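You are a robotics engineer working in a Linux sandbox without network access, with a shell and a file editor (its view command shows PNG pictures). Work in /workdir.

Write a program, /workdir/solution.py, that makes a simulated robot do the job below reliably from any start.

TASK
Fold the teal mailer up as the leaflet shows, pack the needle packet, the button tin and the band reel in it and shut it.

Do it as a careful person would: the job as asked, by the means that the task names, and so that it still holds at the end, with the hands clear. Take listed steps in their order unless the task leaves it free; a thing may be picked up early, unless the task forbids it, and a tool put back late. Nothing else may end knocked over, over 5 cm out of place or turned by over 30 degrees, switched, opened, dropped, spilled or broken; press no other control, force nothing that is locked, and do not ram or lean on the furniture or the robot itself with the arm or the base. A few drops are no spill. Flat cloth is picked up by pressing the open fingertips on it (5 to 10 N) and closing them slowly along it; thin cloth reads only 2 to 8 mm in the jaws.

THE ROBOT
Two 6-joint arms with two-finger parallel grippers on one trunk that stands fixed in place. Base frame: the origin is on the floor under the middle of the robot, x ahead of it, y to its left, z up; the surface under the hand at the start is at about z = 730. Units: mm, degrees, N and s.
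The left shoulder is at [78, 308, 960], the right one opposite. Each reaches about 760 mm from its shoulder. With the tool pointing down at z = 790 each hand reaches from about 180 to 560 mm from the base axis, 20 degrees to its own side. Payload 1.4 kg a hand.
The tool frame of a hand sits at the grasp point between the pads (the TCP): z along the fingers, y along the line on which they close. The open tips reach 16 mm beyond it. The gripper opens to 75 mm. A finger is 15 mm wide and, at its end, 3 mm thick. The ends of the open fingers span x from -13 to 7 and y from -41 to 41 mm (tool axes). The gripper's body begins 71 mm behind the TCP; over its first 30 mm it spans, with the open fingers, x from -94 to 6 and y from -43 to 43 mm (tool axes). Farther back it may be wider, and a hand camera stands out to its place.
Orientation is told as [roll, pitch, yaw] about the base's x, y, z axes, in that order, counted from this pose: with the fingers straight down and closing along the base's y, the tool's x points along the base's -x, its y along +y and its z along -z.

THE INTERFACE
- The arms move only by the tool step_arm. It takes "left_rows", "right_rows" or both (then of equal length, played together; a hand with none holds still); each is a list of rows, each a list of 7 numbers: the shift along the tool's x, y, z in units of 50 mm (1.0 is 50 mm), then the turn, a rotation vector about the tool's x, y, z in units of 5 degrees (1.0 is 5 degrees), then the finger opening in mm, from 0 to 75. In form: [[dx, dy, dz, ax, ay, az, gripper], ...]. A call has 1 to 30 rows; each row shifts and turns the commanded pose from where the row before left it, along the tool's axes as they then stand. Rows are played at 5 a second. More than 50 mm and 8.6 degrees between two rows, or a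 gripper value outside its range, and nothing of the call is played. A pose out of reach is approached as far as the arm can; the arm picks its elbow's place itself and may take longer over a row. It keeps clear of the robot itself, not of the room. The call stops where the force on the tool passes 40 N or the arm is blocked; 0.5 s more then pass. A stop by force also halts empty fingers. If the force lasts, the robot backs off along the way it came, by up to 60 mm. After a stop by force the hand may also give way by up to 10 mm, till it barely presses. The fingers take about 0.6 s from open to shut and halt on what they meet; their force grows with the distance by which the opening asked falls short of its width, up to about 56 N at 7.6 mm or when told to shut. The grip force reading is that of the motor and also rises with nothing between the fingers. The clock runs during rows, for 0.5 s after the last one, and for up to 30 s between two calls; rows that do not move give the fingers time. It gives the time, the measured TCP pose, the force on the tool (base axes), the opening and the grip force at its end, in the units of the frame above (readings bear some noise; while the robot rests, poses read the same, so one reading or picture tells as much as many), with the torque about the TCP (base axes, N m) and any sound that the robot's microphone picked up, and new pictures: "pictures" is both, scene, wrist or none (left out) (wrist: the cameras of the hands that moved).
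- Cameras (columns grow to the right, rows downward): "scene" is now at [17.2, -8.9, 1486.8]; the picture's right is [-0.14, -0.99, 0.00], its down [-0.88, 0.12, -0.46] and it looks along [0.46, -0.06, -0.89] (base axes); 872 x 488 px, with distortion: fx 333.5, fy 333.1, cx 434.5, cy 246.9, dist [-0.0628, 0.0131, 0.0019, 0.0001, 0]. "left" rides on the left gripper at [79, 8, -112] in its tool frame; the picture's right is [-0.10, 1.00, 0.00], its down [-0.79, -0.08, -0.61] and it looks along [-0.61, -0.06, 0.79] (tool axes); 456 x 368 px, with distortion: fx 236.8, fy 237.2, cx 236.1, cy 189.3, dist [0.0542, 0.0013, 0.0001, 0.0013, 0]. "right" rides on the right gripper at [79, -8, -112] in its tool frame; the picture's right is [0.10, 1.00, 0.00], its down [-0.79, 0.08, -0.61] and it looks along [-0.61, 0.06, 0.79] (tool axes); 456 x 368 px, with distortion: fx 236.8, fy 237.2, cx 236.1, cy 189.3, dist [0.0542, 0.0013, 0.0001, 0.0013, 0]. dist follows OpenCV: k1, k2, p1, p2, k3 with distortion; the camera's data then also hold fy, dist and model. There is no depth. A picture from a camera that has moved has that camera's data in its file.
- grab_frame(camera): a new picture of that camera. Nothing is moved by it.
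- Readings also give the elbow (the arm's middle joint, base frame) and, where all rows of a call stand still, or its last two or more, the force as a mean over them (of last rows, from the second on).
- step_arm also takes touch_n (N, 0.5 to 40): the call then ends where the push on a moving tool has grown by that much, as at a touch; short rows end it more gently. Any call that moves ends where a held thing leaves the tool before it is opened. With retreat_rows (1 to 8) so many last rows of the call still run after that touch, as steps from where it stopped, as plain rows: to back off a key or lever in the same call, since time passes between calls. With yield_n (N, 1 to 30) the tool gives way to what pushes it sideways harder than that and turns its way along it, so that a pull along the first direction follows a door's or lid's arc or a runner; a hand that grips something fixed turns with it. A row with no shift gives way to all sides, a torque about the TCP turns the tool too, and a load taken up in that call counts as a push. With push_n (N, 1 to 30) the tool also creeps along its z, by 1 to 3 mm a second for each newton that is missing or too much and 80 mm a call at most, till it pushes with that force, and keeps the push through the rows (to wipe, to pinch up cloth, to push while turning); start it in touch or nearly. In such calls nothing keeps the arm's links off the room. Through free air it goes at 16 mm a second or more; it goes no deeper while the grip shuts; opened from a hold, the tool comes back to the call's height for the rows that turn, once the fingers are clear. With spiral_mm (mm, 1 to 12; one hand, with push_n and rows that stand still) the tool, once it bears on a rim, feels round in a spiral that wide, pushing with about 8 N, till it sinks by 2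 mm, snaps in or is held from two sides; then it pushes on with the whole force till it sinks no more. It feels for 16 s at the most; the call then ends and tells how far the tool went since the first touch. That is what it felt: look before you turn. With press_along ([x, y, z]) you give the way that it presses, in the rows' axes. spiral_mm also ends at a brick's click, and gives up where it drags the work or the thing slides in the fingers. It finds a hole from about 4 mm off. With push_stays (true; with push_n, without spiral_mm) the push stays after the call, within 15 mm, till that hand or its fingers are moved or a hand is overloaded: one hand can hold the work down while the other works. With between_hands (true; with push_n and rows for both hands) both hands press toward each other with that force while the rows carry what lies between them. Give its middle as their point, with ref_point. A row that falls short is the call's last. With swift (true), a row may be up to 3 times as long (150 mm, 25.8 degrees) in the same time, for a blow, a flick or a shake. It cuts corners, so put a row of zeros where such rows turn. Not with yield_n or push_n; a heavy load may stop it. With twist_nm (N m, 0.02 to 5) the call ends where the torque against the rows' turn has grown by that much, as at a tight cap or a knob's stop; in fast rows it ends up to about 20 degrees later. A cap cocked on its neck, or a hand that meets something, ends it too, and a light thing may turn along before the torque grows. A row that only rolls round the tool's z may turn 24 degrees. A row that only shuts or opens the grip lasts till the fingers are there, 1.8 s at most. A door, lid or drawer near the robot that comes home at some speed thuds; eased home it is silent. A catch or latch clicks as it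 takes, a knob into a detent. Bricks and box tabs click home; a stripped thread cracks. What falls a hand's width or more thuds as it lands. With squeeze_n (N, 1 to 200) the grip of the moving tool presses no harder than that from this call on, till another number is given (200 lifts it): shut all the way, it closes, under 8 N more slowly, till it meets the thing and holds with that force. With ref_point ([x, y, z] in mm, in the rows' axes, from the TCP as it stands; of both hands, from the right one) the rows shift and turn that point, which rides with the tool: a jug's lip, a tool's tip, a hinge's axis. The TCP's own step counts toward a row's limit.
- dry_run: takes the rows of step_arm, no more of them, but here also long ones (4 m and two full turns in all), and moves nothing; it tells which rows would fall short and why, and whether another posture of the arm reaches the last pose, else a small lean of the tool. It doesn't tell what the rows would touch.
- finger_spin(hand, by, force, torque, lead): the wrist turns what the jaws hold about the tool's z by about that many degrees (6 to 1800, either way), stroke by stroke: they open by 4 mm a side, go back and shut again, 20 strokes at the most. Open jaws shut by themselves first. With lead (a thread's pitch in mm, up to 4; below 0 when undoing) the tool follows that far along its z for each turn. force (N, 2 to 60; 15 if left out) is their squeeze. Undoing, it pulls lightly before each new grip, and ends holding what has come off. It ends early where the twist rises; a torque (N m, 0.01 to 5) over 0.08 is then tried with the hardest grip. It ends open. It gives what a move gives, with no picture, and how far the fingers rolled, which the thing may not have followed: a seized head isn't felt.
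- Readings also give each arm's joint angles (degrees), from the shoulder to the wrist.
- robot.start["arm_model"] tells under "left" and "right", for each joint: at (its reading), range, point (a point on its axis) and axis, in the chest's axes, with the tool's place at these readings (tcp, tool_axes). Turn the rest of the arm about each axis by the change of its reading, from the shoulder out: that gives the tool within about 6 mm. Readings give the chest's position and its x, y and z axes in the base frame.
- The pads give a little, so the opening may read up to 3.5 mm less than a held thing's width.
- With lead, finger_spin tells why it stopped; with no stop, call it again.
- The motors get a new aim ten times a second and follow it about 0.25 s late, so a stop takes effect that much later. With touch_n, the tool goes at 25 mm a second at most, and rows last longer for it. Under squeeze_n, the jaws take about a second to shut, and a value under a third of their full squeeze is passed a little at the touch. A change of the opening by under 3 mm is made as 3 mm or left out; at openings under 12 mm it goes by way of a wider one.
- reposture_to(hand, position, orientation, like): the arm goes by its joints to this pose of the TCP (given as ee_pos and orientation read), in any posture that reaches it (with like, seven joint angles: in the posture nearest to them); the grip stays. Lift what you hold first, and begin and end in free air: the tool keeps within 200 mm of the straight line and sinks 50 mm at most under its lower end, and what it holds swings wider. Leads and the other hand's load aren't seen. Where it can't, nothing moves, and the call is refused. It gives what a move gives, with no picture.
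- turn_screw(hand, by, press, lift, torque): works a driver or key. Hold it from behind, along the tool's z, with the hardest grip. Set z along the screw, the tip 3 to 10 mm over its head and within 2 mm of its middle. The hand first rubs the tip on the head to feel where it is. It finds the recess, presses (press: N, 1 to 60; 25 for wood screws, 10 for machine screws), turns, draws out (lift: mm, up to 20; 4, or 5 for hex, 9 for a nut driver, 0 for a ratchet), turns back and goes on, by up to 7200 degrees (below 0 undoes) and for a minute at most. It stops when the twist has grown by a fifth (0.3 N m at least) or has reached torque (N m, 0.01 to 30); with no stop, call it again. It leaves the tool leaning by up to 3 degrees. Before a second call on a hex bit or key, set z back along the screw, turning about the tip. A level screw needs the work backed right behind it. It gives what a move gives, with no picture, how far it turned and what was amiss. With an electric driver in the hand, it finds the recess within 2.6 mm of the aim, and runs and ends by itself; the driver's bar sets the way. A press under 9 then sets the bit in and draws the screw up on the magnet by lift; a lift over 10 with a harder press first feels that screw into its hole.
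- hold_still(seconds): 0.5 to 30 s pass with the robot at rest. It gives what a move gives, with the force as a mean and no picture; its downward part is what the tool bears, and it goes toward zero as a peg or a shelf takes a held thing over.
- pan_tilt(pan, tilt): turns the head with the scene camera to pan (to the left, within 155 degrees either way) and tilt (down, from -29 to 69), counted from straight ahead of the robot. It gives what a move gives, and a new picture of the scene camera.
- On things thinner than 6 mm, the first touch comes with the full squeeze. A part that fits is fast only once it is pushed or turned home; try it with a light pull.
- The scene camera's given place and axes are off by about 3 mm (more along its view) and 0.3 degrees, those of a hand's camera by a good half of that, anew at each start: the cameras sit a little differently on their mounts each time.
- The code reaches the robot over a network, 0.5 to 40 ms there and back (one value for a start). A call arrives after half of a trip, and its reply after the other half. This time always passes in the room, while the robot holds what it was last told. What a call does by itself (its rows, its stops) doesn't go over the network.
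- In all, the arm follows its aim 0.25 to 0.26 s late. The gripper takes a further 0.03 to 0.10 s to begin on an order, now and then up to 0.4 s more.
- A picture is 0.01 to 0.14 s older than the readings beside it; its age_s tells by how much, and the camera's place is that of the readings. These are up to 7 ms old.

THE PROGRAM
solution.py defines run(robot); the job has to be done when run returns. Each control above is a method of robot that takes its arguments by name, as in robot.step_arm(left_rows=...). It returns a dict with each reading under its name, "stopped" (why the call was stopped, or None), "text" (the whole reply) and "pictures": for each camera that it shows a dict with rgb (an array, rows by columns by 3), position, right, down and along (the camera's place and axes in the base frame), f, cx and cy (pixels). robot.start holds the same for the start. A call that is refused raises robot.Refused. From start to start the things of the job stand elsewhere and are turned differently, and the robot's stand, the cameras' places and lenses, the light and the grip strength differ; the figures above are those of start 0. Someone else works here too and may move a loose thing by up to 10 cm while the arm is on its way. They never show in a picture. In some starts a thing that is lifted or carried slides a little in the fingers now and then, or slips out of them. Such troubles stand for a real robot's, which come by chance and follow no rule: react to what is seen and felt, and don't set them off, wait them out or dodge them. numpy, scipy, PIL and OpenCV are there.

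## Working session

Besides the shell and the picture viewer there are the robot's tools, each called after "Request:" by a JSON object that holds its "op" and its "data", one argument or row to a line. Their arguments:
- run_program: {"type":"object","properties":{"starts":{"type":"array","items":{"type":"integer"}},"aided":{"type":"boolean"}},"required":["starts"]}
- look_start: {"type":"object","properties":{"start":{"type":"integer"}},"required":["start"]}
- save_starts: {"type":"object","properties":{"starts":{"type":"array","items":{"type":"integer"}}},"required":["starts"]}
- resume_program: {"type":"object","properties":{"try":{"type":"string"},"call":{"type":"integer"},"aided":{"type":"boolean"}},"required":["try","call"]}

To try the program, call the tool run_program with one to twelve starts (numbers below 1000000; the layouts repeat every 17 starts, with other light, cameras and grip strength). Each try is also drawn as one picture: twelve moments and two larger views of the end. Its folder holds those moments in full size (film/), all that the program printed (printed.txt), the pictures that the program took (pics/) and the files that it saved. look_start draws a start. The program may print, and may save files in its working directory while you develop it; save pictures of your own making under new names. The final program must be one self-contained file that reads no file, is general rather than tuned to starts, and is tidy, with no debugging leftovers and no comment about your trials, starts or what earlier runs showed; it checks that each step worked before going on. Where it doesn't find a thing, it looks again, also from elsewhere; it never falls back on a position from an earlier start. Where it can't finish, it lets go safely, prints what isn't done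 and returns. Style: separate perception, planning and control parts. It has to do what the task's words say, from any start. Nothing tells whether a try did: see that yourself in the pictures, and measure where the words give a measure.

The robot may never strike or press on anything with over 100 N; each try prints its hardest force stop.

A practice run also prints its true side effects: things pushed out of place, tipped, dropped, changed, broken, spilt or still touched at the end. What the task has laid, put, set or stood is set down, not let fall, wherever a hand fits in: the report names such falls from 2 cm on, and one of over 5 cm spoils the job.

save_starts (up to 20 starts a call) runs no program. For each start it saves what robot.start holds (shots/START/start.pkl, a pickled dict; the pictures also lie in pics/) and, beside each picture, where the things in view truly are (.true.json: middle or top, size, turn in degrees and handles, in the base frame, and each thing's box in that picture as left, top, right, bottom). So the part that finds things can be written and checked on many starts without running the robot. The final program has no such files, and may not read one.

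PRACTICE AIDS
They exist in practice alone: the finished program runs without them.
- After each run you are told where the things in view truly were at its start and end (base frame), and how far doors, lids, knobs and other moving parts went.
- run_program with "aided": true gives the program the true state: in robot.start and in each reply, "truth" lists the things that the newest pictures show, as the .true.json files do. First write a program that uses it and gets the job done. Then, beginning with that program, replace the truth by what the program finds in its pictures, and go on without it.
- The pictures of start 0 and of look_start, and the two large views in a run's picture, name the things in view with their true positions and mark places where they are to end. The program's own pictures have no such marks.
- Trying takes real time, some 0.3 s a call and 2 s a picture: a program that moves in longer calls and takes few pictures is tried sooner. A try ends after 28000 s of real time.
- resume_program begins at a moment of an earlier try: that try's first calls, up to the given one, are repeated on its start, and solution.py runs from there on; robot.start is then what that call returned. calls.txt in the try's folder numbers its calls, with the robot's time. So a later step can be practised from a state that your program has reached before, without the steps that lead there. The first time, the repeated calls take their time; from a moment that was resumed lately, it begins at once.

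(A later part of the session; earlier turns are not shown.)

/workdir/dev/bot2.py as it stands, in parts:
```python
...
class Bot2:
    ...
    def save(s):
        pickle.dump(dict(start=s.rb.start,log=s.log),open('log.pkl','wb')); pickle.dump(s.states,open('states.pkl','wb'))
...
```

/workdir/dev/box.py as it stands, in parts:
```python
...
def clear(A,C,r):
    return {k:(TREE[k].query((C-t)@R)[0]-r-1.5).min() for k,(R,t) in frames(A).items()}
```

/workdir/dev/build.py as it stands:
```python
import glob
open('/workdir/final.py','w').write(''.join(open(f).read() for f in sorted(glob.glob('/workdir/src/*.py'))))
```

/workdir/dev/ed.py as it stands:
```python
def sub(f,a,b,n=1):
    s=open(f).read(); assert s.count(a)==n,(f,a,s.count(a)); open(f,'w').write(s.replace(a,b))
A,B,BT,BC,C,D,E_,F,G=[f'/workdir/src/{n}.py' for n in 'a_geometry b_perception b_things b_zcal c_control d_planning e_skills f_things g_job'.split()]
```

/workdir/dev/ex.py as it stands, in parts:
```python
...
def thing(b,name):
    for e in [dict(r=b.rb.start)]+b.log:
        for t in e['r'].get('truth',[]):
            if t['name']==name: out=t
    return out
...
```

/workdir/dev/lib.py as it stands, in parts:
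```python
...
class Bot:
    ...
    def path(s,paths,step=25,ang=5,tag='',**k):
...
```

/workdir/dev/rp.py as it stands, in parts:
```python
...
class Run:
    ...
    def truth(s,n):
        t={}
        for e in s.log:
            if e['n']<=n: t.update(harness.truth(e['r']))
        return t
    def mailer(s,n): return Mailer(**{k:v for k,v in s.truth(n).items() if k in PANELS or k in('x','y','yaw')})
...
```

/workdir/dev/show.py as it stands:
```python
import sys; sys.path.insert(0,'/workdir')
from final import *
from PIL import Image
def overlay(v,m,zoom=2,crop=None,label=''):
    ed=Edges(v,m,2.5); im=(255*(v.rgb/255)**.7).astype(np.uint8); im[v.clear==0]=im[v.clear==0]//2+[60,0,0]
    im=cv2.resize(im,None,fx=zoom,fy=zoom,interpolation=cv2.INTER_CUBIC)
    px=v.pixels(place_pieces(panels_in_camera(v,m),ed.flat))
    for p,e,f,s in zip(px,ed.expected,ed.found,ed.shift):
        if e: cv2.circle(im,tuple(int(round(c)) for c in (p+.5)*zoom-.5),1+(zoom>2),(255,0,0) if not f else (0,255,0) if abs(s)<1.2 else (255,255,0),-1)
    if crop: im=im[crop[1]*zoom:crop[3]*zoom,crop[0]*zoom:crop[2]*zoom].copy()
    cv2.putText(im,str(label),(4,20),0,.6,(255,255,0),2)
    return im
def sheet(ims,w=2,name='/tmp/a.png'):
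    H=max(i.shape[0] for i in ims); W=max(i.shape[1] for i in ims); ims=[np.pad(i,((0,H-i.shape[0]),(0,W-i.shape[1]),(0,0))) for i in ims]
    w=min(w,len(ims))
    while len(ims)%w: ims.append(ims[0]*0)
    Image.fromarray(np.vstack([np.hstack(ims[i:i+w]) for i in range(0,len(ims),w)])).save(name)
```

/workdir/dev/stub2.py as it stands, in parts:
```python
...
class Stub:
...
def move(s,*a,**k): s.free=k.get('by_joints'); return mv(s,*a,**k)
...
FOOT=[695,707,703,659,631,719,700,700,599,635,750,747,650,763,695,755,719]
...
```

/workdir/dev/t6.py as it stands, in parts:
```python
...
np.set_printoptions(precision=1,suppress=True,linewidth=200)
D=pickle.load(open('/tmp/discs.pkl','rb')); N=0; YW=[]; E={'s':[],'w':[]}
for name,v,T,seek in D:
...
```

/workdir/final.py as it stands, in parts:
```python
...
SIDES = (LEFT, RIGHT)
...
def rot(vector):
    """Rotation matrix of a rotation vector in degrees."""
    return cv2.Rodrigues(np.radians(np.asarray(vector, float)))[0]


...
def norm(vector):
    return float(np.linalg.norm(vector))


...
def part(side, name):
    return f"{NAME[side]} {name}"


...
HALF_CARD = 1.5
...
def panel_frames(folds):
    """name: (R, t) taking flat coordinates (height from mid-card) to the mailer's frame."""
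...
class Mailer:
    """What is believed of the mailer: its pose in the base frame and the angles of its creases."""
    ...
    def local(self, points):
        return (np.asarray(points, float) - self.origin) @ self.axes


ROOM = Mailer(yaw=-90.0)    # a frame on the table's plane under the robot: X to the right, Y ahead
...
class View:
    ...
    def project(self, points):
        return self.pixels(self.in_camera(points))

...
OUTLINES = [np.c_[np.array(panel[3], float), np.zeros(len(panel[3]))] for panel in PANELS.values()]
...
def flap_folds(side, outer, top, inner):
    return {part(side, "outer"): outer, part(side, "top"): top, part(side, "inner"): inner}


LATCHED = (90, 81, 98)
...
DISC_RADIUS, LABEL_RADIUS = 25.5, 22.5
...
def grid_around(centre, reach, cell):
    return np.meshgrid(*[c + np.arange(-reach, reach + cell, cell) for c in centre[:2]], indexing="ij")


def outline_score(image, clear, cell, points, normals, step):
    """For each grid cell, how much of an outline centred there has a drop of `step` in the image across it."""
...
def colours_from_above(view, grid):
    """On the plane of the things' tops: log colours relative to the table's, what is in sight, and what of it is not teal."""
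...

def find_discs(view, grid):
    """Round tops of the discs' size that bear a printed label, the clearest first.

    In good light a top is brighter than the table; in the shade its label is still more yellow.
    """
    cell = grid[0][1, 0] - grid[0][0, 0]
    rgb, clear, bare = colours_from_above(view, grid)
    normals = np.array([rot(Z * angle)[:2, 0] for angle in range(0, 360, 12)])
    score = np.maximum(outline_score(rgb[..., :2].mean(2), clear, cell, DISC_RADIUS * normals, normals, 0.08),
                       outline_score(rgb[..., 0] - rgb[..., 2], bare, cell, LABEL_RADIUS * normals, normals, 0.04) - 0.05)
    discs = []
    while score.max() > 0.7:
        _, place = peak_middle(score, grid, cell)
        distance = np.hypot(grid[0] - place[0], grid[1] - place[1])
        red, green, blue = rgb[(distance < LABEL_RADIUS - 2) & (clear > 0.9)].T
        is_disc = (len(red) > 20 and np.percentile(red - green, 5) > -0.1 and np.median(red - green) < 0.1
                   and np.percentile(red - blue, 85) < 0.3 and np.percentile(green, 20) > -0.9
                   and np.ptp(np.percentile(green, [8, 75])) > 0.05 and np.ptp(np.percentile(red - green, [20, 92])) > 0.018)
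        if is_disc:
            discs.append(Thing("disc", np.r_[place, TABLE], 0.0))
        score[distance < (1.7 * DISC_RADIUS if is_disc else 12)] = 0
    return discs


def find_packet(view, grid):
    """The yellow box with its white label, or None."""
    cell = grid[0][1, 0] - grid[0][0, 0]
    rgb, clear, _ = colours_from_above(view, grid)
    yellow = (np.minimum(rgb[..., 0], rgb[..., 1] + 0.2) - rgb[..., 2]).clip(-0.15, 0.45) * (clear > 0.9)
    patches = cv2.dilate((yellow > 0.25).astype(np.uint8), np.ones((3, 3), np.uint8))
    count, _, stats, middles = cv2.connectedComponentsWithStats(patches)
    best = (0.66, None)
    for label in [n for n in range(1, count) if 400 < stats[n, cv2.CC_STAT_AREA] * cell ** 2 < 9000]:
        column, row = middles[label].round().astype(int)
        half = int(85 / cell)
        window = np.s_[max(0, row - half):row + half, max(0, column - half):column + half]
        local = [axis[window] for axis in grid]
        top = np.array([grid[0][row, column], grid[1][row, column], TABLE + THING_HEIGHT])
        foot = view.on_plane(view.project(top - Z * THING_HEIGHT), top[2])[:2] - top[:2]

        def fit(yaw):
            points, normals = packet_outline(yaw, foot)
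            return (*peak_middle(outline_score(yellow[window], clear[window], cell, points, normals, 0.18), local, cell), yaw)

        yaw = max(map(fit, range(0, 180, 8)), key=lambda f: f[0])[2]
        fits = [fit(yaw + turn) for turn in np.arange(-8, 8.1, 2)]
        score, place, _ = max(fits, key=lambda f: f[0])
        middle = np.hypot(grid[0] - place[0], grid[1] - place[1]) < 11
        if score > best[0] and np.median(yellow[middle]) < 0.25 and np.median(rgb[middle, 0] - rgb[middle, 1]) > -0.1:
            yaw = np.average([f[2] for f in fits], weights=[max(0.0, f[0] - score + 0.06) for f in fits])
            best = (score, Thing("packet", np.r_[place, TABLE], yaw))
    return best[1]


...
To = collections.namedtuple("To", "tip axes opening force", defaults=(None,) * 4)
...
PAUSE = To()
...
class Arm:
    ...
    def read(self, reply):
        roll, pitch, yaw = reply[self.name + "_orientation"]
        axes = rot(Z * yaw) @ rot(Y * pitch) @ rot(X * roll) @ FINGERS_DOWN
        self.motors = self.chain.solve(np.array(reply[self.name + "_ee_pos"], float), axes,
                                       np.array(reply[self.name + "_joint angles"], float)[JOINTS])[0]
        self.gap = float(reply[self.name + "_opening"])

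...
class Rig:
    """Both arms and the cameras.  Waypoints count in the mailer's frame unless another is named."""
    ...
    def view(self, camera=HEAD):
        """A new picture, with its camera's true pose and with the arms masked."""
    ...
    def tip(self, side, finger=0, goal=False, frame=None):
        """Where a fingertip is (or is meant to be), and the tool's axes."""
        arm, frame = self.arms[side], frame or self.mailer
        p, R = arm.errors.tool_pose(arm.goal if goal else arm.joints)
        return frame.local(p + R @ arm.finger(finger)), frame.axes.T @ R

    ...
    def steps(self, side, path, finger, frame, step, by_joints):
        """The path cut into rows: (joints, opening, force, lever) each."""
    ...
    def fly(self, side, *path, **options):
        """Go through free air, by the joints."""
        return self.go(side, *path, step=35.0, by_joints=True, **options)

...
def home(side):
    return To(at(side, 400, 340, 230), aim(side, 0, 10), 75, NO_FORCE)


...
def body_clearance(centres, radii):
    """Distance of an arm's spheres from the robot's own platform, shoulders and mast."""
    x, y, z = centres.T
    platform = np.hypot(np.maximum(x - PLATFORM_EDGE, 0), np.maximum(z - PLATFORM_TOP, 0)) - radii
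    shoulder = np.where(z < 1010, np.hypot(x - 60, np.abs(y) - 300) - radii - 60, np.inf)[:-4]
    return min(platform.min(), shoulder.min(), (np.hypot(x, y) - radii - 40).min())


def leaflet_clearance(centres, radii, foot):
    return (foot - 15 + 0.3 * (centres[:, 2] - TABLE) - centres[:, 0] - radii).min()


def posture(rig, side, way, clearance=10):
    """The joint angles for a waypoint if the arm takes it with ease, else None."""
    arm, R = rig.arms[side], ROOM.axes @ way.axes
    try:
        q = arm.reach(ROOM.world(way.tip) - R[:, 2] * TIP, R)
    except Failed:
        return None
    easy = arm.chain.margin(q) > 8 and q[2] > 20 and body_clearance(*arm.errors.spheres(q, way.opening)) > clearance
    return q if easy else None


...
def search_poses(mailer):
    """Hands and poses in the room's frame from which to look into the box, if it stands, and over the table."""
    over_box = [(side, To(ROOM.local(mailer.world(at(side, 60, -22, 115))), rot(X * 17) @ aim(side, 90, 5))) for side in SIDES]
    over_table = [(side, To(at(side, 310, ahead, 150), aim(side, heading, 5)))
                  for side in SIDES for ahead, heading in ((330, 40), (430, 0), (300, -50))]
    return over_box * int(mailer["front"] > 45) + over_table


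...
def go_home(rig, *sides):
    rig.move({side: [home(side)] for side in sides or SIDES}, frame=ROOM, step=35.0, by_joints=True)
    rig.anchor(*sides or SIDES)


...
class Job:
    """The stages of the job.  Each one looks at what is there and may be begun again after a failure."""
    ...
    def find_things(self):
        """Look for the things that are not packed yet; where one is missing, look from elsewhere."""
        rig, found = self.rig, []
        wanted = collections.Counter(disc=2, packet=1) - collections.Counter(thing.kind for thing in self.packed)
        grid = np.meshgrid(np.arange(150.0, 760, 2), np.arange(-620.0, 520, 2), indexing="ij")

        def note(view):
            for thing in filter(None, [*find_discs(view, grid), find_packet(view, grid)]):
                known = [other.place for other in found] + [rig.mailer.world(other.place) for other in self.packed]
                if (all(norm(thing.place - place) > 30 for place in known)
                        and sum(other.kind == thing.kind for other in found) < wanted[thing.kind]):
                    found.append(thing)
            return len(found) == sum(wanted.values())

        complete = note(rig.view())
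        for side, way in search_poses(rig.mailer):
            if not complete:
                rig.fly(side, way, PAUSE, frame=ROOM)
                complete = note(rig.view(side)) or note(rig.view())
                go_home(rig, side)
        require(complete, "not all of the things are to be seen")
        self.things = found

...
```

View /tmp/a.png

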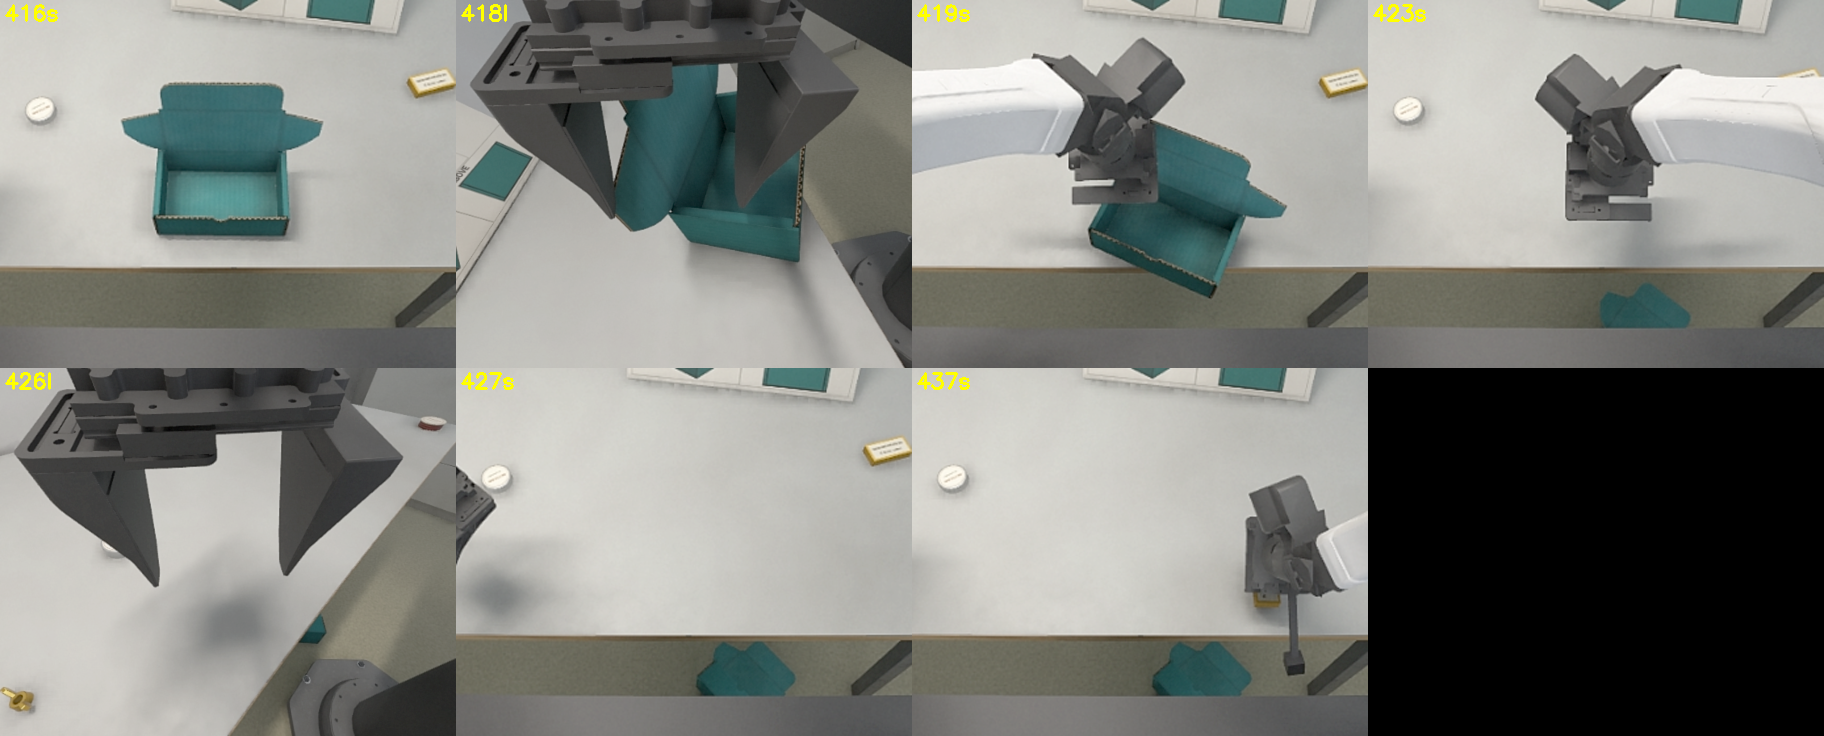

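```bash
cd /workdir && cat dev/stub2.py; sed -n 1,60p dev/rp.py | head -40; grep -n "def " dev/stub.py 2>/dev/null | head
```

```text
"""dry run of the whole job on ideal arms, with clearance warnings:  stub2.py first last start..."""
import sys,os,pickle,json,glob,traceback; sys.path.insert(0,'/workdir/dev'); sys.path.insert(0,'/workdir')
import final as F
from final import *
from scipy.spatial.transform import Rotation as Rot
np.set_printoptions(precision=0,suppress=True,linewidth=200)
class Stub:
    class Refused(Exception): pass
    def __init__(s,start):
        s.start=start; s.r=dict(start); s.n=0; s.t=0; s.arms={h:Arm(start,h) for h in SIDES}; s.rig=None
    def step_arm(s,**k):
        r=dict(s.r); s.n+=1
        for h,a in s.arms.items():
            rows=k.get(a.name+'_rows',[])
            for w in rows:
                if norm(w[:3])>1 or norm(w[3:6])*5>8.6 or not 0<=w[6]<=75: raise s.Refused(f'call {s.n} {w}')
                r[a.name+'_opening']=max(w[6],2.1)
            q=s.rig.arms[h].goal+BACKLASH*s.rig.arms[h].slide; q=q+FLEX*(s.rig.arms[h].command-q); p,R=a.chain.pose(q)
            r[a.name+'_ee_pos']=list(p); r[a.name+'_orientation']=list(Rot.from_matrix(R@FINGERS_DOWN).as_euler('xyz',degrees=True)); r[a.name+'_joint angles']=np.insert(q,2,0)
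        r['heard']='click, click'; s.t+=.5+.2*max(len(k.get(h+'_rows',[])) for h in('left','right')); r['time']=s.t; s.r=r; return r
    def grab_frame(s,**k): s.n+=1; return s.r
    hold_still=pan_tilt=reposture_to=grab_frame
def panel_gap(m,C,r):
    out={}; L=m.local(C)
    for (n,(R,t)),o in zip(panel_frames(m.folds).items(),OUTLINES):
        P=(L-t)@R; a=o[:,:2]; b=np.roll(a,-1,0); e=b-a; d=P[:,None,:2]-a; u=((d*e).sum(2)/(e*e).sum(1)).clip(0,1); dist=np.linalg.norm(d-u[...,None]*e,axis=2).min(1)
        c=e[:,0]*d[...,1]-e[:,1]*d[...,0]; dist[(c>0).all(1)|(c<0).all(1)]=0; out[n]=(np.hypot(dist,P[:,2])-r-1.5)
    return out
SEEN={}; W=[None]; LOW=[]; ALL=int(os.environ.get('ALL',0))
def where(): return ' '.join(f'{f.name}:{f.lineno}' for f in [f for f in traceback.extract_stack() if f.filename.endswith('final.py') and f.name not in('play','move','go','fly','<listcomp>','attempt')][-2:])
mv=Rig.move; pl=Rig.play
def move(s,*a,**k): s.free=k.get('by_joints'); return mv(s,*a,**k)
def play(s,plan,*a):
    N=len(next(iter(plan.values()))); worst={}; job=W[0]
    def note(k,v,lim,i):
        if v<min(lim,worst.get(k,(999,))[0]): worst[k]=(round(v),f'{i}/{N}')
    for i in range(N) if W[1] else []:
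        S={h:a_.errors.spheres(*(plan[h][i][:2] if h in plan else (a_.goal,a_.opening))) for h,a_ in s.arms.items()}
        note('arms',(np.linalg.norm(S[1][0][:,None]-S[-1][0],axis=2)-S[1][1][:,None]-S[-1][1]).min(),12,i)
        for h in plan:
            C,r=S[h]; n=NAME[h][0]+':'; note(n+'body',body_clearance(C,r),3,i); note(n+'leaflet',leaflet_clearance(C,r,job.foot),-5,i); note(n+'joint',s.arms[h].chain.margin(plan[h][i][0]),5,i)
            note(n+'table',(C[4:,2]-r[4:]).min()-730,1,i)
            if not any(x in where() for x in('pick_up','park','pack','drag','carry','set_down')):
                low=C[:,2]-r<752
                if W[2]>1: LOW.append(np.c_[C[low,:2],r[low]])
                for t in job.things: note(n+t.kind,min(np.linalg.norm(C[low,:2]-t.place[:2],axis=1)-r[low],default=99)-t.radius,5,i)
            if s.free or ALL:
                k0=0 if s.free else 6
                for p,v in panel_gap(s.mailer,C[k0:],r[k0:]).items(): note(n+p,v.min(),8 if s.free else 3,i)
    if worst:
        e=SEEN.setdefault(where(),{})
        for k,v in worst.items():
            if v[0]<e.get(k,(999,))[0]: e[k]=(*v,W[3])
    return pl(s,plan,*a)
Rig.move=move; Rig.play=play; Rig.view=lambda s,c=0:None
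OUT={('back',0,25):16,('back',0,50):27,('back',0,100):80,('front',0,20):5,('front',0,70):46,('left outer',0,42):25,('right outer',0,42):25}
class CH(list): key=None
_an=F.angles
def angles(*k):
    c=CH(_an(*k)); c.key=k; return c
F.angles=angles
def look(rig,*c,cameras=()):
    who=traceback.extract_stack()[-2].name; ch={}
    for x in c:
        if getattr(x,'key',None) in OUT: ch[x.key[0]]=OUT[x.key]
    if who=='finish_back_wall' and not ch: ch={'back':86,'left back ear':-15,'right back ear':-15}
    if who=='raise_front_wall' and len(c)>1 and len(c[1][0])>1: ch={'front':89,'left front ear':-25,'right front ear':-25,'back':79}
    rig.mailer=rig.mailer.but(ch)
    return 0
_pack=F.pack
def pack(rig,thing,others,plan):
    _pack(rig,thing,others,plan); j=W[0]; j.all=[t for t in j.all if t is not thing]+[Thing(thing.kind,rig.mailer.world([plan[3]*45,0,0]),0)]
F.pack=pack
_park=F.park
def park(rig,thing,*a):
    new=_park(rig,thing,*a); j=W[0]
    if new: j.all=[new if t is thing else t for t in j.all]
    return new
F.park=park
F.look=look; F.check_grip=lambda *a:None
def seek(rig,kind,near,*a,**k): return min([t for t in W[0].things if t.kind==kind],key=lambda t:norm(t.place-near))
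F.seek=seek; Job.find_things=lambda s:setattr(s,'things',[t for t in s.all if not any(norm(s.rig.mailer.world(o.place)-t.place)<20 for o in s.packed)])
def calibrate(s,count):
    for side in SIDES:
        for way in survey_poses(s.rig,side,s.foot,count,len(s.blanks)): s.rig.fly(side,*way,PAUSE,frame=ROOM)
        go_home(s.rig,side)
    s.blanks.append(0)
Job.calibrate=calibrate; Job.find_blank=lambda s:None
if os.path.exists('/workdir/dev/stub_more.py'): exec(open('/workdir/dev/stub_more.py').read())
FOOT=[695,707,703,659,631,719,700,700,599,635,750,747,650,763,695,755,719]
if __name__=='__main__':
    first,last=int(sys.argv[1]),int(sys.argv[2])
    for st in map(int,sys.argv[3:]):
        s=Stub(pickle.load(open(f'/workdir/shots/{st}/start.pkl','rb'))); job=Job(Rig(s)); s.rig=job.rig
        T=json.load(open(glob.glob(f'/workdir/shots/{st}/**/*scene.true.json',recursive=True)[0])); T=T if isinstance(T,list) else T['things']; T={t['name']:t for t in T}
        m=T['teal mailer']; job.rig.mailer=Mailer(x=m['centre'][0],y=m['centre'][1],yaw=m['yaw']); job.foot=FOOT[st]
        job.things=[Thing('packet' if n[0]=='n' else 'disc',np.r_[T[n]['centre'][:2],730],T[n]['yaw']) for n in('needle packet','band reel','button tin') if n in T]
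        job.all=list(job.things)
        for i,(name,stage) in enumerate(job.stages()[:last+1]):
            W[:]=[job,i>=first,i,st]
            try: stage()
            except Failed as e: print(st,name,'FAILED',e,where(),' '.join(f'{f.name}:{f.lineno}' for f in traceback.extract_tb(e.__traceback__)[1:-3])); break
        print(st,s.n,round(s.t),end='; ')
    print()
    for k,v in SEEN.items(): print(k,' '.join(f'{a}={b[0]}@{b[1]}s{b[2]}' for a,b in v.items()))
    if LOW: pickle.dump(np.vstack(LOW),open('/tmp/low.pkl','wb'))
"""offline views from a run's log"""
import sys,pickle,glob; sys.path.insert(0,'/workdir/dev'); sys.path.insert(0,'/workdir')
from show import *
import harness
np.set_printoptions(precision=1,suppress=True,linewidth=200)
CAM={v:k for k,v in NAME.items()}
class Run:
    def __init__(s,name,cal=None):
        s.dir=f'/workdir/runs/{name}'; L=pickle.load(open(s.dir+'/log.pkl','rb')); s.log=L['log']; s.start=L['start']
        sn=pickle.load(open((f'/workdir/runs/{cal}' if cal else s.dir)+'/snaps.pkl','rb')); s.job=pickle.loads(sn[max(sn)][1]); s.rig=s.job.rig
        s.by={e['n']:e for e in s.log}
    def truth(s,n):
        t={}
        for e in s.log:
            if e['n']<=n: t.update(harness.truth(e['r']))
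        return t
    def mailer(s,n): return Mailer(**{k:v for k,v in s.truth(n).items() if k in PANELS or k in('x','y','yaw')})
    def view(s,n,cam=None):
        e=s.by[n]; pics=e['r']['pictures']; cam=cam or next(iter(pics))
        st=[x['r'] for x in s.log if x['n']<=n and 'left_ee_pos' in x['r']][-1:] or [s.start]
        for a in s.rig.arms.values(): a.read(st[0]); a.restart()
        class R:
            def grab_frame(_,camera): return e['r']
        s.rig.robot=R(); return s.rig.view(CAM[cam])
    def moves(s,a,b):
        for e in s.log:
            if a<=e['n']<=b:
                print(e['n'],e['where'].split()[-1] if e['where'] else '',' | '.join(f"{NAME[h][0]} {p} e{d} F{f} o{g:.0f}" for h,(p,d,f,g) in e.get('info',{}).items()),*(e['r'].get('pictures') or []))
CROP=(290,120,580,370)
if __name__=='__main__':
    r=Run(sys.argv[1]); r.moves(int(sys.argv[2]),int(sys.argv[3]))
8:    def __init__(s,start):
11:    def step_arm(s,**k):
21:    def grab_frame(s,**k): return s.r
```

```bash
cd /workdir && cat > /tmp/t.py <<'E'
import sys; sys.path.insert(0,'/workdir/dev')
from rp import *
import final as F
r=Run('087_start249'); grid=np.meshgrid(np.arange(150.0,760,2),np.arange(-620.0,520,2),indexing='ij')
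for n in(416,419,423,427):
    v=r.view(n); print(n,[t.place[:2] for t in find_discs(v,grid)],find_packet(v,grid))
v=r.view(416); im=v.rgb.copy(); im[v.clear==0]*=.6
from PIL import Image
Image.fromarray(im.astype(np.uint8)[60:430]).resize((1308,555)).save('/tmp/a.png')
cell=2; rgb,clear,bare=colours_from_above(v,grid)
normals=np.array([rot(Z*a)[:2,0] for a in range(0,360,12)])
s1=outline_score(rgb[...,:2].mean(2),clear,cell,DISC_RADIUS*normals,normals,.08); s2=outline_score(rgb[...,0]-rgb[...,2],bare,cell,LABEL_RADIUS*normals,normals,.04)
for p in((549,304),(348,-476)):
    d=np.hypot(grid[0]-p[0],grid[1]-p[1]); print(p,s1[d<8].max(),s2[d<8].max())
    red,green,blue=rgb[(d<20.5)&(clear>.9)].T
    if len(red): print(len(red),np.percentile(red-green,5),np.median(red-green),np.percentile(red-blue,85),np.percentile(green,20),np.ptp(np.percentile(green,[8,75])),np.ptp(np.percentile(red-green,[20,92])))
E
python3 /tmp/t.py; grep -c . runs/087_start249/out.txt; python3 - <<'E'
import pickle,glob
for f in sorted(glob.glob('/workdir/runs/08[67]_*/log.pkl')+glob.glob('/workdir/runs/079_*/log.pkl')):
    L=pickle.load(open(f,'rb'))['log']; print(f.split('/')[-2],[e['n'] for e in L if e['call']=='step_arm' and e['where'].split() and e['where'].split()[-1].startswith('find_things')])
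E
```

```text
416 [array([ 347.9, -473.4])] Thing(kind='packet', place=array([ 610.9, -361. ,  730. ]), yaw=np.float64(107.02124397931028))
419 [array([ 347.8, -473.4])] Thing(kind='packet', place=array([ 610.7, -361. ,  730. ]), yaw=np.float64(106.95214181588977))
423 [] None
427 [array([ 347.9, -473.4]), array([547.5, 302. ])] Thing(kind='packet', place=array([ 610.8, -361. ,  730. ]), yaw=np.float64(106.99011571495899))
(549, 304) 0.60488737 0.6020783
324 0.005471325 0.014335871 0.069793895 0.16645479 0.15291401386260986 0.0313050651550293
(348, -476) 0.999736 0.6032072
333 0.0052487375 0.02544403 0.08285838 -0.084983155 0.15135839462280273 0.07016569137573242
88
079_start204 []
079_start205 [111, 115]
079_start206 []
079_start207 []
079_start209 []
079_start211 []
079_start213 []
079_start218 []
079_start219 []
086_start226 []
086_start227 []
086_start231 []
087_start242 []
087_start244 []
087_start246 []
087_start248 []
087_start249 [49, 68, 417, 421, 425]
087_start250 []
087_start251 []
087_start254 []
```

View /tmp/a.png

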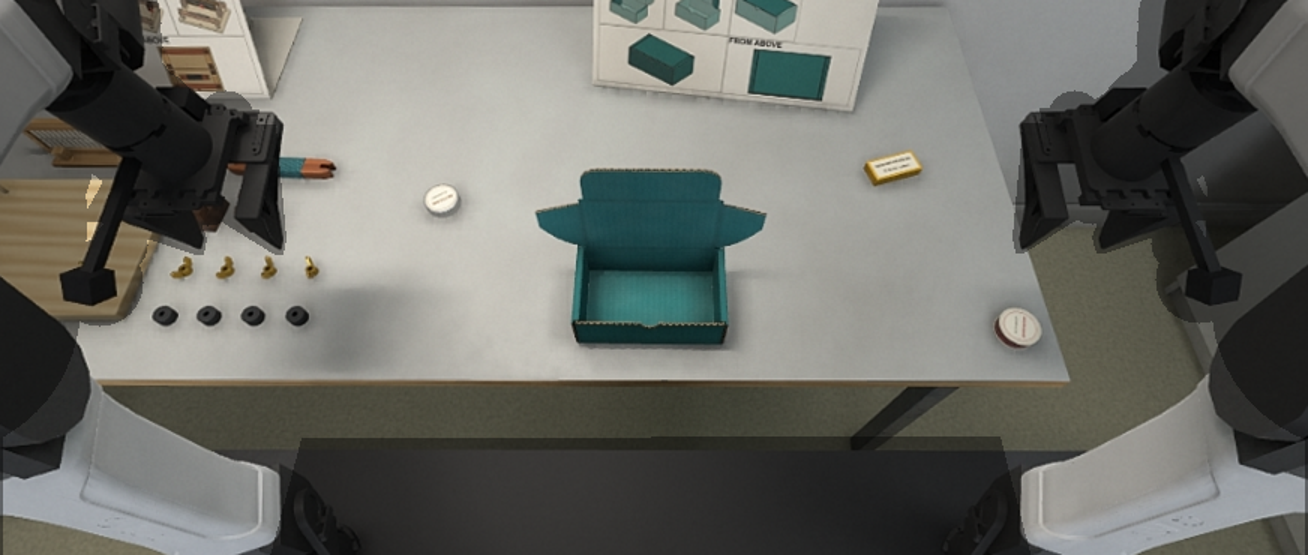

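```bash
cd /workdir && ls dev; ls shots | wc -l; grep -l find_discs dev/*.py; cat dev/things*.py 2>/dev/null | head -50
```

```text
__pycache__
bot2.py
box.py
brief.py
build.py
cal1.py
cal2.py
cal3.py
calposes.py
cals.py
cam.py
coll.py
ed.py
ex.py
fit0.py
fit1.py
harness.py
items.py
itm.py
lib.py
mk.sh
outl.py
ov.py
rp.py
scan.py
scan2.py
sheet.py
show.py
slides.py
stub.py
stub2.py
t1.py
t2.py
t3.py
t4.py
t5.py
t6.py
top.py
17
dev/t2.py
dev/t6.py
```

```bash
cd /workdir && cat > dev/discs.py <<'E'
"""disc/packet finder against the truth over all logged head pictures with the hands at home: discs.py build | eval"""
import sys,pickle,glob,os; sys.path.insert(0,'/workdir/dev')
from rp import *
import final as F
from multiprocessing import Pool
grid=np.meshgrid(np.arange(150.0,760,2),np.arange(-620.0,520,2),indexing='ij')
def build(name):
    out=[]
    try:
        r=Run(name)
        for e in r.log:
            w=e['where'].split()[-1] if e['where'] else ''
            if e['call']=='grab_frame' and w.startswith(('find_things','seek')):
                t=harness.truth(e['r']); t={k:t[k] for k in('needle packet','button tin','band reel') if k in t}
                if t: v=r.view(e['n']); v.shot=None; out.append((name,e['n'],w,next(iter(e['r']['pictures'])),v,t))
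    except Exception as x: print(name,'skipped',repr(x)[:60])
    return out
def ev(c):
    name,n,w,cam,v,t=c; g=grid
    if w.startswith('seek'):
        near=min(t.values(),key=lambda x:norm(x[0]-v.position))[0]; g=grid_around(near,85,1.25)
    d=F.find_discs(v,g); res=[]
    for k in('button tin','band reel'):
        if k in t and g[0].min()+30<t[k][0][0]<g[0].max()-30 and g[1].min()+30<t[k][0][1]<g[1].max()-30:
            u,w_=v.project(t[k][0]+Z*8).round().astype(int)
            if not(0<=u<v.size[0] and 0<=w_<v.size[1] and v.clear[w_,u]): continue
            res.append((k,min([norm(x.place[:2]-t[k][0][:2]) for x in d],default=99),t[k][0][:2]))
    fp=[x.place[:2] for x in d if all(norm(x.place[:2]-p[0][:2])>12 for k,p in t.items() if k[0]=='b')]
    return name,n,w[:4]+cam[0],res,fp
if __name__=='__main__':
    if sys.argv[1]=='build':
        names=[f.split('/')[-2] for f in sorted(glob.glob('/workdir/runs/0[6-9]*/log.pkl'))]
        C=[c for o in Pool(8).map(build,names) for c in o]; pickle.dump(C,open('/tmp/discs.pkl','wb')); print(len(C))
    else:
        R=Pool(8).map(ev,pickle.load(open('/tmp/discs.pkl','rb')))
        for kind in sorted({r[2] for r in R}):
            e=np.array([x[1] for r in R if r[2]==kind for x in r[3]]); ok=e<10
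            if ok.any(): print(kind,len(e),'missed',(~ok).sum(),'err mean %.2f max %.1f'%(e[ok].mean(),e[ok].max()),'false',sum(len(r[4]) for r in R if r[2]==kind))
        print('missed',[(r[0][:3]+r[0][9:],r[1],r[2],x[0][-3:],*x[2].round().astype(int).tolist()) for r in R for x in r[3] if x[1]>10][:40])
        print('false',[(r[0][:3]+r[0][9:],r[1],r[2],*x.round().astype(int).tolist()) for r in R for x in r[4]][:30])
E
nproc; time python3 dev/discs.py build 2>&1 | tail -3; time python3 dev/discs.py eval
```

```text
2
    n = write(self._handle, buf)
BrokenPipeError: [Errno 32] Broken pipe
real	3m50.180s
user	0m6.034s
sys	1m21.761s
multiprocessing.pool.RemoteTraceback: 
"""
Traceback (most recent call last):
  File "/workdir/dev/discs.py", line 19, in ev
    name,n,w,cam,v,t=c; g=grid
    ^^^^^^^^^^^^^^^^
ValueError: not enough values to unpack (expected 6, got 4)
"""

The above exception was the direct cause of the following exception:

Traceback (most recent call last):
  File "/workdir/dev/discs.py", line 35, in <module>
    R=Pool(8).map(ev,pickle.load(open('/tmp/discs.pkl','rb')))
ValueError: not enough values to unpack (expected 6, got 4)

real	0m1.973s
user	0m0.767s
sys	0m0.707s
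```

```bash
cd /workdir && free -g | head -2; df -h /workdir /tmp | tail -2; python3 - <<'E'
s=open('dev/discs.py').read()
s=s.replace("if t: v=r.view(e['n']); v.shot=None; out","if t: v=r.view(e['n']); v.shot=None; v.rgb=v.rgb.round().astype(np.uint8); v.teal=(v.teal*255).astype(np.uint8); out")
s=s.replace("    return out\n","    pickle.dump(out,open(f'/workdir/cache/{name}.pkl','wb'))\n")
s=s.replace("name,n,w,cam,v,t=c; g=grid","name,n,w,cam,v,t=c; g=grid; v.rgb=v.rgb.astype(np.float32); v.teal=v.teal.astype(np.float32)/255")
s=s.replace("C=[c for o in Pool(8).map(build,names) for c in o]; pickle.dump(C,open('/tmp/discs.pkl','wb')); print(len(C))","[build(n) for n in names if not os.path.exists(f'/workdir/cache/{n}.pkl')]")
s=s.replace("R=Pool(8).map(ev,pickle.load(open('/tmp/discs.pkl','rb')))","R=[x for o in Pool(2).map(evf,sorted(glob.glob('/workdir/cache/*.pkl')),1) for x in o]")
s=s.replace("if __name__","def evf(f): return [ev(c) for c in pickle.load(open(f,'rb'))]\nif __name__")
open('dev/discs.py','w').write(s)
E
mkdir -p cache; time python3 dev/discs.py build 2>&1 | tail -3; du -sh cache; time python3 dev/discs.py eval
```

```text
               total        used        free      shared  buff/cache   available
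Mem:               3           0           2           0           1           3
/dev/vda        252G   16G   66G  20% /
/dev/vda        252G   16G   66G  20% /
066_start12 skipped FileNotFoundError(2, 'No such file or directory')
066_start14 skipped FileNotFoundError(2, 'No such file or directory')
066_start2 skipped FileNotFoundError(2, 'No such file or directory')
816M	cache
findl 24 missed 6 err mean 2.40 max 3.2 false 0
findr 13 missed 3 err mean 2.51 max 3.6 false 0
finds 597 missed 9 err mean 2.73 max 7.7 false 10
seekl 62 missed 0 err mean 2.36 max 6.9 false 0
seekr 52 missed 1 err mean 2.56 max 4.1 false 0
seeks 7 missed 0 err mean 2.58 max 4.1 false 0
missed [('0672', 96, 'findr', 'tin', 313, 319), ('0683', 476, 'findl', 'eel', 313, -317), ('0683', 507, 'findl', 'eel', 313, -317), ('0689', 618, 'findl', 'eel', 295, -276), ('0689', 630, 'findr', 'tin', 316, 316), ('0689', 649, 'findl', 'eel', 295, -276), ('0689', 661, 'findr', 'tin', 316, 316), ('077131', 441, 'seekr', 'eel', 476, -446), ('077149', 75, 'finds', 'tin', 556, 316), ('077149', 397, 'finds', 'tin', 556, 316), ('077149', 400, 'finds', 'tin', 556, 316), ('077149', 421, 'finds', 'tin', 556, 316), ('077149', 424, 'finds', 'tin', 556, 316), ('079205', 112, 'findl', 'tin', 541, 354), ('079205', 112, 'findl', 'eel', 315, -317), ('087249', 48, 'finds', 'tin', 549, 304), ('087249', 67, 'finds', 'tin', 549, 304), ('087249', 416, 'finds', 'tin', 549, 304), ('087249', 423, 'finds', 'tin', 549, 304)]
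false [('079204', 422, 'finds', 383, 0), ('079205', 475, 'finds', 412, -2), ('081204', 475, 'finds', 386, -1), ('082204', 426, 'finds', 397, 0), ('083204', 458, 'finds', 401, -2), ('083204', 490, 'finds', 402, -4), ('086227', 577, 'finds', 402, -4), ('087242', 444, 'finds', 403, -3), ('087250', 437, 'finds', 399, -5), ('087254', 491, 'finds', 404, -1)]
real	0m10.551s
user	0m9.660s
sys	0m2.644s

real	0m29.207s
user	0m53.461s
sys	0m4.075s
```

```bash
cd /workdir/dev && python3 - <<'E'
from ed import *
sub(BT,"""    score = np.maximum(outline_score(rgb[..., :2].mean(2), clear, cell, DISC_RADIUS * normals, normals, 0.08),
                       outline_score(rgb[..., 0] - rgb[..., 2], bare, cell, LABEL_RADIUS * normals, normals, 0.04) - 0.05)
""","""    bright, yellow = rgb[..., :2].mean(2), rgb[..., 0] - rgb[..., 2]
    score = np.max([outline_score(bright, clear, cell, DISC_RADIUS * normals, normals, 0.08),
                    outline_score(bright, clear, cell, LABEL_RADIUS * normals, normals, 0.08) - 0.1,
                    outline_score(yellow, bare, cell, LABEL_RADIUS * normals, normals, 0.04) - 0.05], 0)
""")
sub(BT,"In good light a top is brighter than the table; in the shade its label is still more yellow.","In good light a top is brighter than the table, or its label than its rim; in the shade the label is still more yellow.")
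E
cd .. && python3 dev/build.py && python3 dev/discs.py eval
```

```text
findl 24 missed 6 err mean 2.38 max 3.5 false 0
findr 13 missed 3 err mean 2.51 max 3.6 false 0
finds 597 missed 2 err mean 2.79 max 7.7 false 27
seekl 62 missed 0 err mean 2.36 max 6.9 false 0
seekr 52 missed 1 err mean 2.56 max 4.1 false 0
seeks 7 missed 0 err mean 2.58 max 4.1 false 1
missed [('0672', 96, 'findr', 'tin', 313, 319), ('0683', 476, 'findl', 'eel', 313, -317), ('0683', 507, 'findl', 'eel', 313, -317), ('0689', 618, 'findl', 'eel', 295, -276), ('0689', 630, 'findr', 'tin', 316, 316), ('0689', 649, 'findl', 'eel', 295, -276), ('0689', 661, 'findr', 'tin', 316, 316), ('077131', 441, 'seekr', 'eel', 476, -446), ('077149', 400, 'finds', 'tin', 556, 316), ('077149', 424, 'finds', 'tin', 556, 316), ('079205', 112, 'findl', 'tin', 541, 354), ('079205', 112, 'findl', 'eel', 315, -317)]
false [('0683', 477, 'finds', 397, 0), ('07658', 432, 'finds', 412, -5), ('07658', 449, 'finds', 385, -6), ('07658', 466, 'finds', 378, -5), ('077131', 421, 'finds', 402, -6), ('077131', 442, 'seeks', 367, -6), ('07795', 453, 'finds', 385, 0), ('079204', 422, 'finds', 373, -1), ('079205', 475, 'finds', 411, -1), ('079205', 492, 'finds', 378, -3), ('079207', 427, 'finds', 373, 1), ('079218', 447, 'finds', 376, -2), ('079219', 486, 'finds', 408, -6), ('080204', 442, 'finds', 381, -2), ('082204', 426, 'finds', 396, -1), ('083204', 426, 'finds', 397, -2), ('083204', 458, 'finds', 399, -2), ('083204', 490, 'finds', 402, -3), ('083204', 518, 'finds', 385, -4), ('086227', 577, 'finds', 401, -3), ('087242', 444, 'finds', 402, -2), ('087246', 433, 'finds', 399, 5), ('087250', 437, 'finds', 397, -4), ('087250', 471, 'finds', 363, -1), ('087251', 432, 'finds', 379, -3), ('087251', 449, 'finds', 377, -8), ('087254', 491,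 'finds', 404, -1), ('087254', 508, 'finds', 370, -2)]
```

```bash
cd /workdir && cat > /tmp/t.py <<'E'
import sys; sys.path.insert(0,'/workdir/dev')
from discs import *
def f(fn):
    out=[]
    for name,n,w,cam,v,t in pickle.load(open(fn,'rb')):
        if cam!='scene' and not w.startswith('seek'): continue
        v.rgb=v.rgb.astype(np.float32); v.teal=v.teal.astype(np.float32)/255; g=grid
        if w.startswith('seek'): near=min(t.values(),key=lambda x:norm(x[0]-v.position))[0]; g=grid_around(near,85,1.25)
        rgb,clear,_=colours_from_above(v,g); yellow=np.minimum(rgb[...,0],rgb[...,1]+.2)-rgb[...,2]
        for d in F.find_discs(v,g):
            ok=any(norm(d.place[:2]-p[0][:2])<12 for k,p in t.items() if k[0]=='b'); D=np.hypot(g[0]-d.place[0],g[1]-d.place[1])
            out.append((ok,*[np.percentile(yellow[(D<r)&(clear>.9)],q) for r,q in((20.5,85),(20.5,95),(24,90),(24,95),(28,92))]))
    return out
R=np.array([x for o in Pool(2).map(f,sorted(glob.glob('/workdir/cache/*.pkl')),1) for x in o]); np.set_printoptions(precision=2)
print('true',np.percentile(R[R[:,0]==1,1:],[50,99,100],axis=0)); print('false',np.percentile(R[R[:,0]==0,1:],[0,10,50],axis=0))
E
python3 /tmp/t.py
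```

```text
true [[0.12 0.16 0.13 0.15 0.13]
 [0.19 0.25 0.2  0.24 0.22]
 [0.23 0.29 0.24 0.28 0.24]]
false [[0.22 0.26 0.26 0.29 0.26]
 [0.24 0.3  0.28 0.31 0.29]
 [0.28 0.36 0.33 0.37 0.34]]
```

```bash
cd /workdir/dev && python3 - <<'E'
from ed import *
sub(BT,"""                   and np.percentile(red - blue, 85) < 0.3 and np.percentile(green, 20) > -0.9
""","""                   and np.percentile(red - blue, 85) < 0.3 and np.percentile(green, 20) > -0.9
                   and np.percentile(yellowness(rgb)[(distance < 24) & (clear > 0.9)], 90) < 0.28
""")
sub(BT,"""    yellow = (np.minimum(rgb[..., 0], rgb[..., 1] + 0.2) - rgb[..., 2]).clip(-0.15, 0.45) * (clear > 0.9)
""","""    yellow = yellowness(rgb).clip(-0.15, 0.45) * (clear > 0.9)
""")
sub(BT,"""def find_discs(view, grid):""","""def yellowness(rgb):
    return np.minimum(rgb[..., 0], rgb[..., 1] + 0.2) - rgb[..., 2]


def find_discs(view, grid):""")
sub(BT,"bright, yellow = rgb[..., :2].mean(2)","bright, warm = rgb[..., :2].mean(2)")
sub(BT,"outline_score(yellow, bare,","outline_score(warm, bare,")
sub(BT,"in the shade the label is still more yellow.","in the shade the label is still warmer.")
sub(G,"[*find_discs(view, grid), find_packet(view, grid)]","[find_packet(view, grid), *find_discs(view, grid)]")
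sub(G,"norm(thing.place - place) > 30 for","norm(thing.place - place) > 34 for")
sub(G,"""                rig.fly(side, way, PAUSE, frame=ROOM)
                complete""","""                rig.fly(side, *route(rig, side, way), PAUSE, frame=ROOM)
                complete""")
sub(D,"""def posture(rig, side, way, clearance=10):""",'''def mailer_clearance(centres, radii, mailer):
    """Distance of an arm's spheres from the nearest of the mailer's panels."""
    gaps = []
    for (R, t), outline in zip(panel_frames(mailer.folds).values(), OUTLINES):
        points = (mailer.local(centres) - t) @ R
        edges, offsets = (np.roll(outline, -1, 0) - outline)[:, :2], points[:, None, :2] - outline[:, :2]
        along = ((offsets * edges).sum(2) / (edges ** 2).sum(1)).clip(0, 1)
        sides = edges[:, 0] * offsets[..., 1] - edges[:, 1] * offsets[..., 0]
        outside = (sides > 0).any(1) & (sides < 0).any(1)
        beside = np.linalg.norm(offsets - along[..., None] * edges, axis=2).min(1) * outside
        gaps.append((np.hypot(beside, points[:, 2]) - radii).min())
    return min(gaps) - HALF_CARD


def route(rig, side, way):
    """Waypoints in the room's frame for a flight to `way`: direct, or with the detour that keeps clearest of the mailer."""
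    def detours(end):
        x, y, z = end.tip
        outside = side * max(side * x, side * ROOM.local(rig.mailer.origin)[0] + 215)
        return [To(np.array(tip), end.axes) for tip in ((outside, y, max(z, 90)), (outside, y - 40, z + 50), (x, y, z + 110))]

    def risk(path):
        try:
            spheres = [rig.arms[side].errors.spheres(q, opening) for q, opening, *_ in rig.steps(side, path, 0, ROOM, 15.0, True)]
        except Failed:
            return np.inf
        return sum(max(0, 15 - min(mailer_clearance(*s, rig.mailer), body_clearance(*s) + 10)) ** 2 for s in spheres)

    if risk([way]) == 0:
        return [way]
    here = To(*rig.tip(side, goal=True, frame=ROOM))
    return min([[way]] + [[via, way] for end in (here, way) for via in detours(end)], key=risk)


def posture(rig, side, way, clearance=10):''')
sub(D,"""    return over_box * int(mailer["front"] > 45) + over_table
""","""    return over_table + over_box * int(mailer["front"] > 45)
""")
sub(D,"from which to look into the box, if it stands, and over the table.","from which to look over the table and into the box, if that stands.")
sub(E_,"rig.move({side: [home(side)] for side in sides or SIDES}, frame=ROOM","rig.move({side: route(rig, side, home(side)) for side in sides or SIDES}, frame=ROOM")
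E
cd .. && python3 dev/build.py && python3 dev/discs.py eval | head -7 | cut -c1-150; cat > /tmp/t.py <<'E'
import sys,time; sys.path.insert(0,'/workdir/dev')
from stub2 import *
st=11
s=Stub(pickle.load(open(f'/workdir/shots/{st}/start.pkl','rb'))); job=Job(Rig(s)); s.rig=rig=job.rig; job.foot=FOOT[st]; W[:]=[job,False,10,st]
folds={'back':91,'front':90,**flap_folds(1,*LATCHED),**flap_folds(-1,*LATCHED),**{part(h,w+' ear'):90 for h in SIDES for w in('front','back')}}
def worst(side,path):
    S=[rig.arms[side].errors.spheres(q,o) for q,o,*_ in rig.steps(side,path,0,ROOM,8.,True)]
    return [round(min(f(s_) for s_ in S)) for f in(lambda s_:mailer_clearance(*s_,rig.mailer),lambda s_:body_clearance(*s_),lambda s_:leaflet_clearance(*s_,job.foot))]
for x,y,yaw in((390,0,-90),(340,60,-105),(450,-70,-75)):
    rig.mailer=Mailer(x=x,y=y,yaw=yaw,**folds); go_home(rig); print('box',x,y,yaw)
    for side,way in search_poses(rig.mailer):
        try:
            t=time.time(); p=route(rig,side,way); a=worst(side,[way]),worst(side,p); rig.fly(side,*p,frame=ROOM); b=route(rig,side,home(side))
            print(' ',side,way.tip,'direct/route',*a,len(p),'back',worst(side,b),len(b),round(time.time()-t,1)); go_home(rig,side)
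        except Failed as e: print(' ',side,way.tip,e)
E
python3 /tmp/t.py
```

```text
findl 24 missed 6 err mean 2.38 max 3.5 false 0
findr 13 missed 3 err mean 2.51 max 3.6 false 0
finds 597 missed 2 err mean 2.79 max 7.7 false 4
seekl 62 missed 0 err mean 2.36 max 6.9 false 0
seekr 52 missed 1 err mean 2.56 max 4.1 false 0
seeks 7 missed 0 err mean 2.58 max 4.1 false 0
missed [('0672', 96, 'findr', 'tin', 313, 319), ('0683', 476, 'findl', 'eel', 313, -317), ('0683', 507, 'findl', 'eel', 313, -317), ('0689', 618, 'fin
box 390 0 -90
  -1 [-310.  330.  150.] direct/route [139, 131, 369] [139, 131, 369] 1 back [143, 136, 369] 1 0.1
  -1 [-310.  430.  150.] direct/route [131, 200, 278] [131, 200, 278] 1 back [138, 197, 284] 1 0.1
  -1 [-310.  300.  150.] direct/route [179, 98, 394] [179, 98, 394] 1 back [182, 103, 394] 1 0.1
  1 [310. 330. 150.] direct/route [139, 131, 369] [139, 131, 369] 1 back [143, 136, 369] 1 0.1
  1 [310. 430. 150.] direct/route [131, 200, 278] [131, 200, 278] 1 back [138, 197, 284] 1 0.1
  1 [310. 300. 150.] direct/route [179, 98, 394] [179, 98, 394] 1 back [182, 103, 394] 1 0.1
  -1 [-60. 368. 115.] direct/route [-5, 125, 321] [22, 125, 353] 2 back [22, 125, 353] 2 0.8
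  1 [ 60. 368. 115.] direct/route [-5, 125, 321] [22, 125, 353] 2 back [22, 125, 353] 2 0.8
box 340 60 -105
  -1 [-310.  330.  150.] direct/route [104, 131, 369] [104, 131, 369] 1 back [109, 136, 369] 1 0.1
  -1 [-310.  430.  150.] direct/route [89, 200, 278] [89, 200, 278] 1 back [95, 197, 284] 1 0.1
  -1 [-310.  300.  150.] direct/route [138, 98, 394] [138, 98, 394] 1 back [140, 103, 394] 1 0.1
  1 [310. 330. 150.] direct/route [154, 131, 369] [154, 131, 369] 1 back [163, 136, 369] 1 0.1
  1 [310. 430. 150.] direct/route [194, 200, 278] [194, 200, 278] 1 back [199, 197, 284] 1 0.1
  1 [310. 300. 150.] direct/route [195, 98, 394] [195, 98, 394] 1 back [199, 103, 394] 1 0.1
  -1 [-124.  334.  115.] direct/route [-8, 93, 349] [19, 93, 378] 2 back [19, 93, 378] 2 0.7
  1 [ -8. 303. 115.] direct/route [-10, 66, 327] [24, 58, 388] 2 back [24, 58, 388] 2 0.9
box 450 -70 -75
  -1 [-310.  330.  150.] direct/route [192, 131, 369] [192, 131, 369] 1 back [196, 136, 369] 1 0.1
  -1 [-310.  430.  150.] direct/route [191, 200, 278] [191, 200, 278] 1 back [198, 197, 284] 1 0.1
  -1 [-310.  300.  150.] direct/route [240, 98, 394] [240, 98, 394] 1 back [244, 103, 394] 1 0.1
  1 [310. 330. 150.] direct/route [170, 131, 369] [170, 131, 369] 1 back [173, 136, 369] 1 0.1
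  1 [310. 430. 150.] direct/route [109, 200, 278] [109, 200, 278] 1 back [118, 197, 284] 1 0.1
  1 [310. 300. 150.] direct/route [164, 98, 394] [164, 98, 394] 1 back [168, 103, 394] 1 0.1
  -1 [ 18. 413. 115.] direct/route [-6, 168, 280] [22, 152, 317] 2 back [22, 152, 318] 2 1.0
  1 [134. 444. 115.] direct/route [13, 198, 286] [19, 194, 279] 2 back [19, 194, 279] 2 0.8
```

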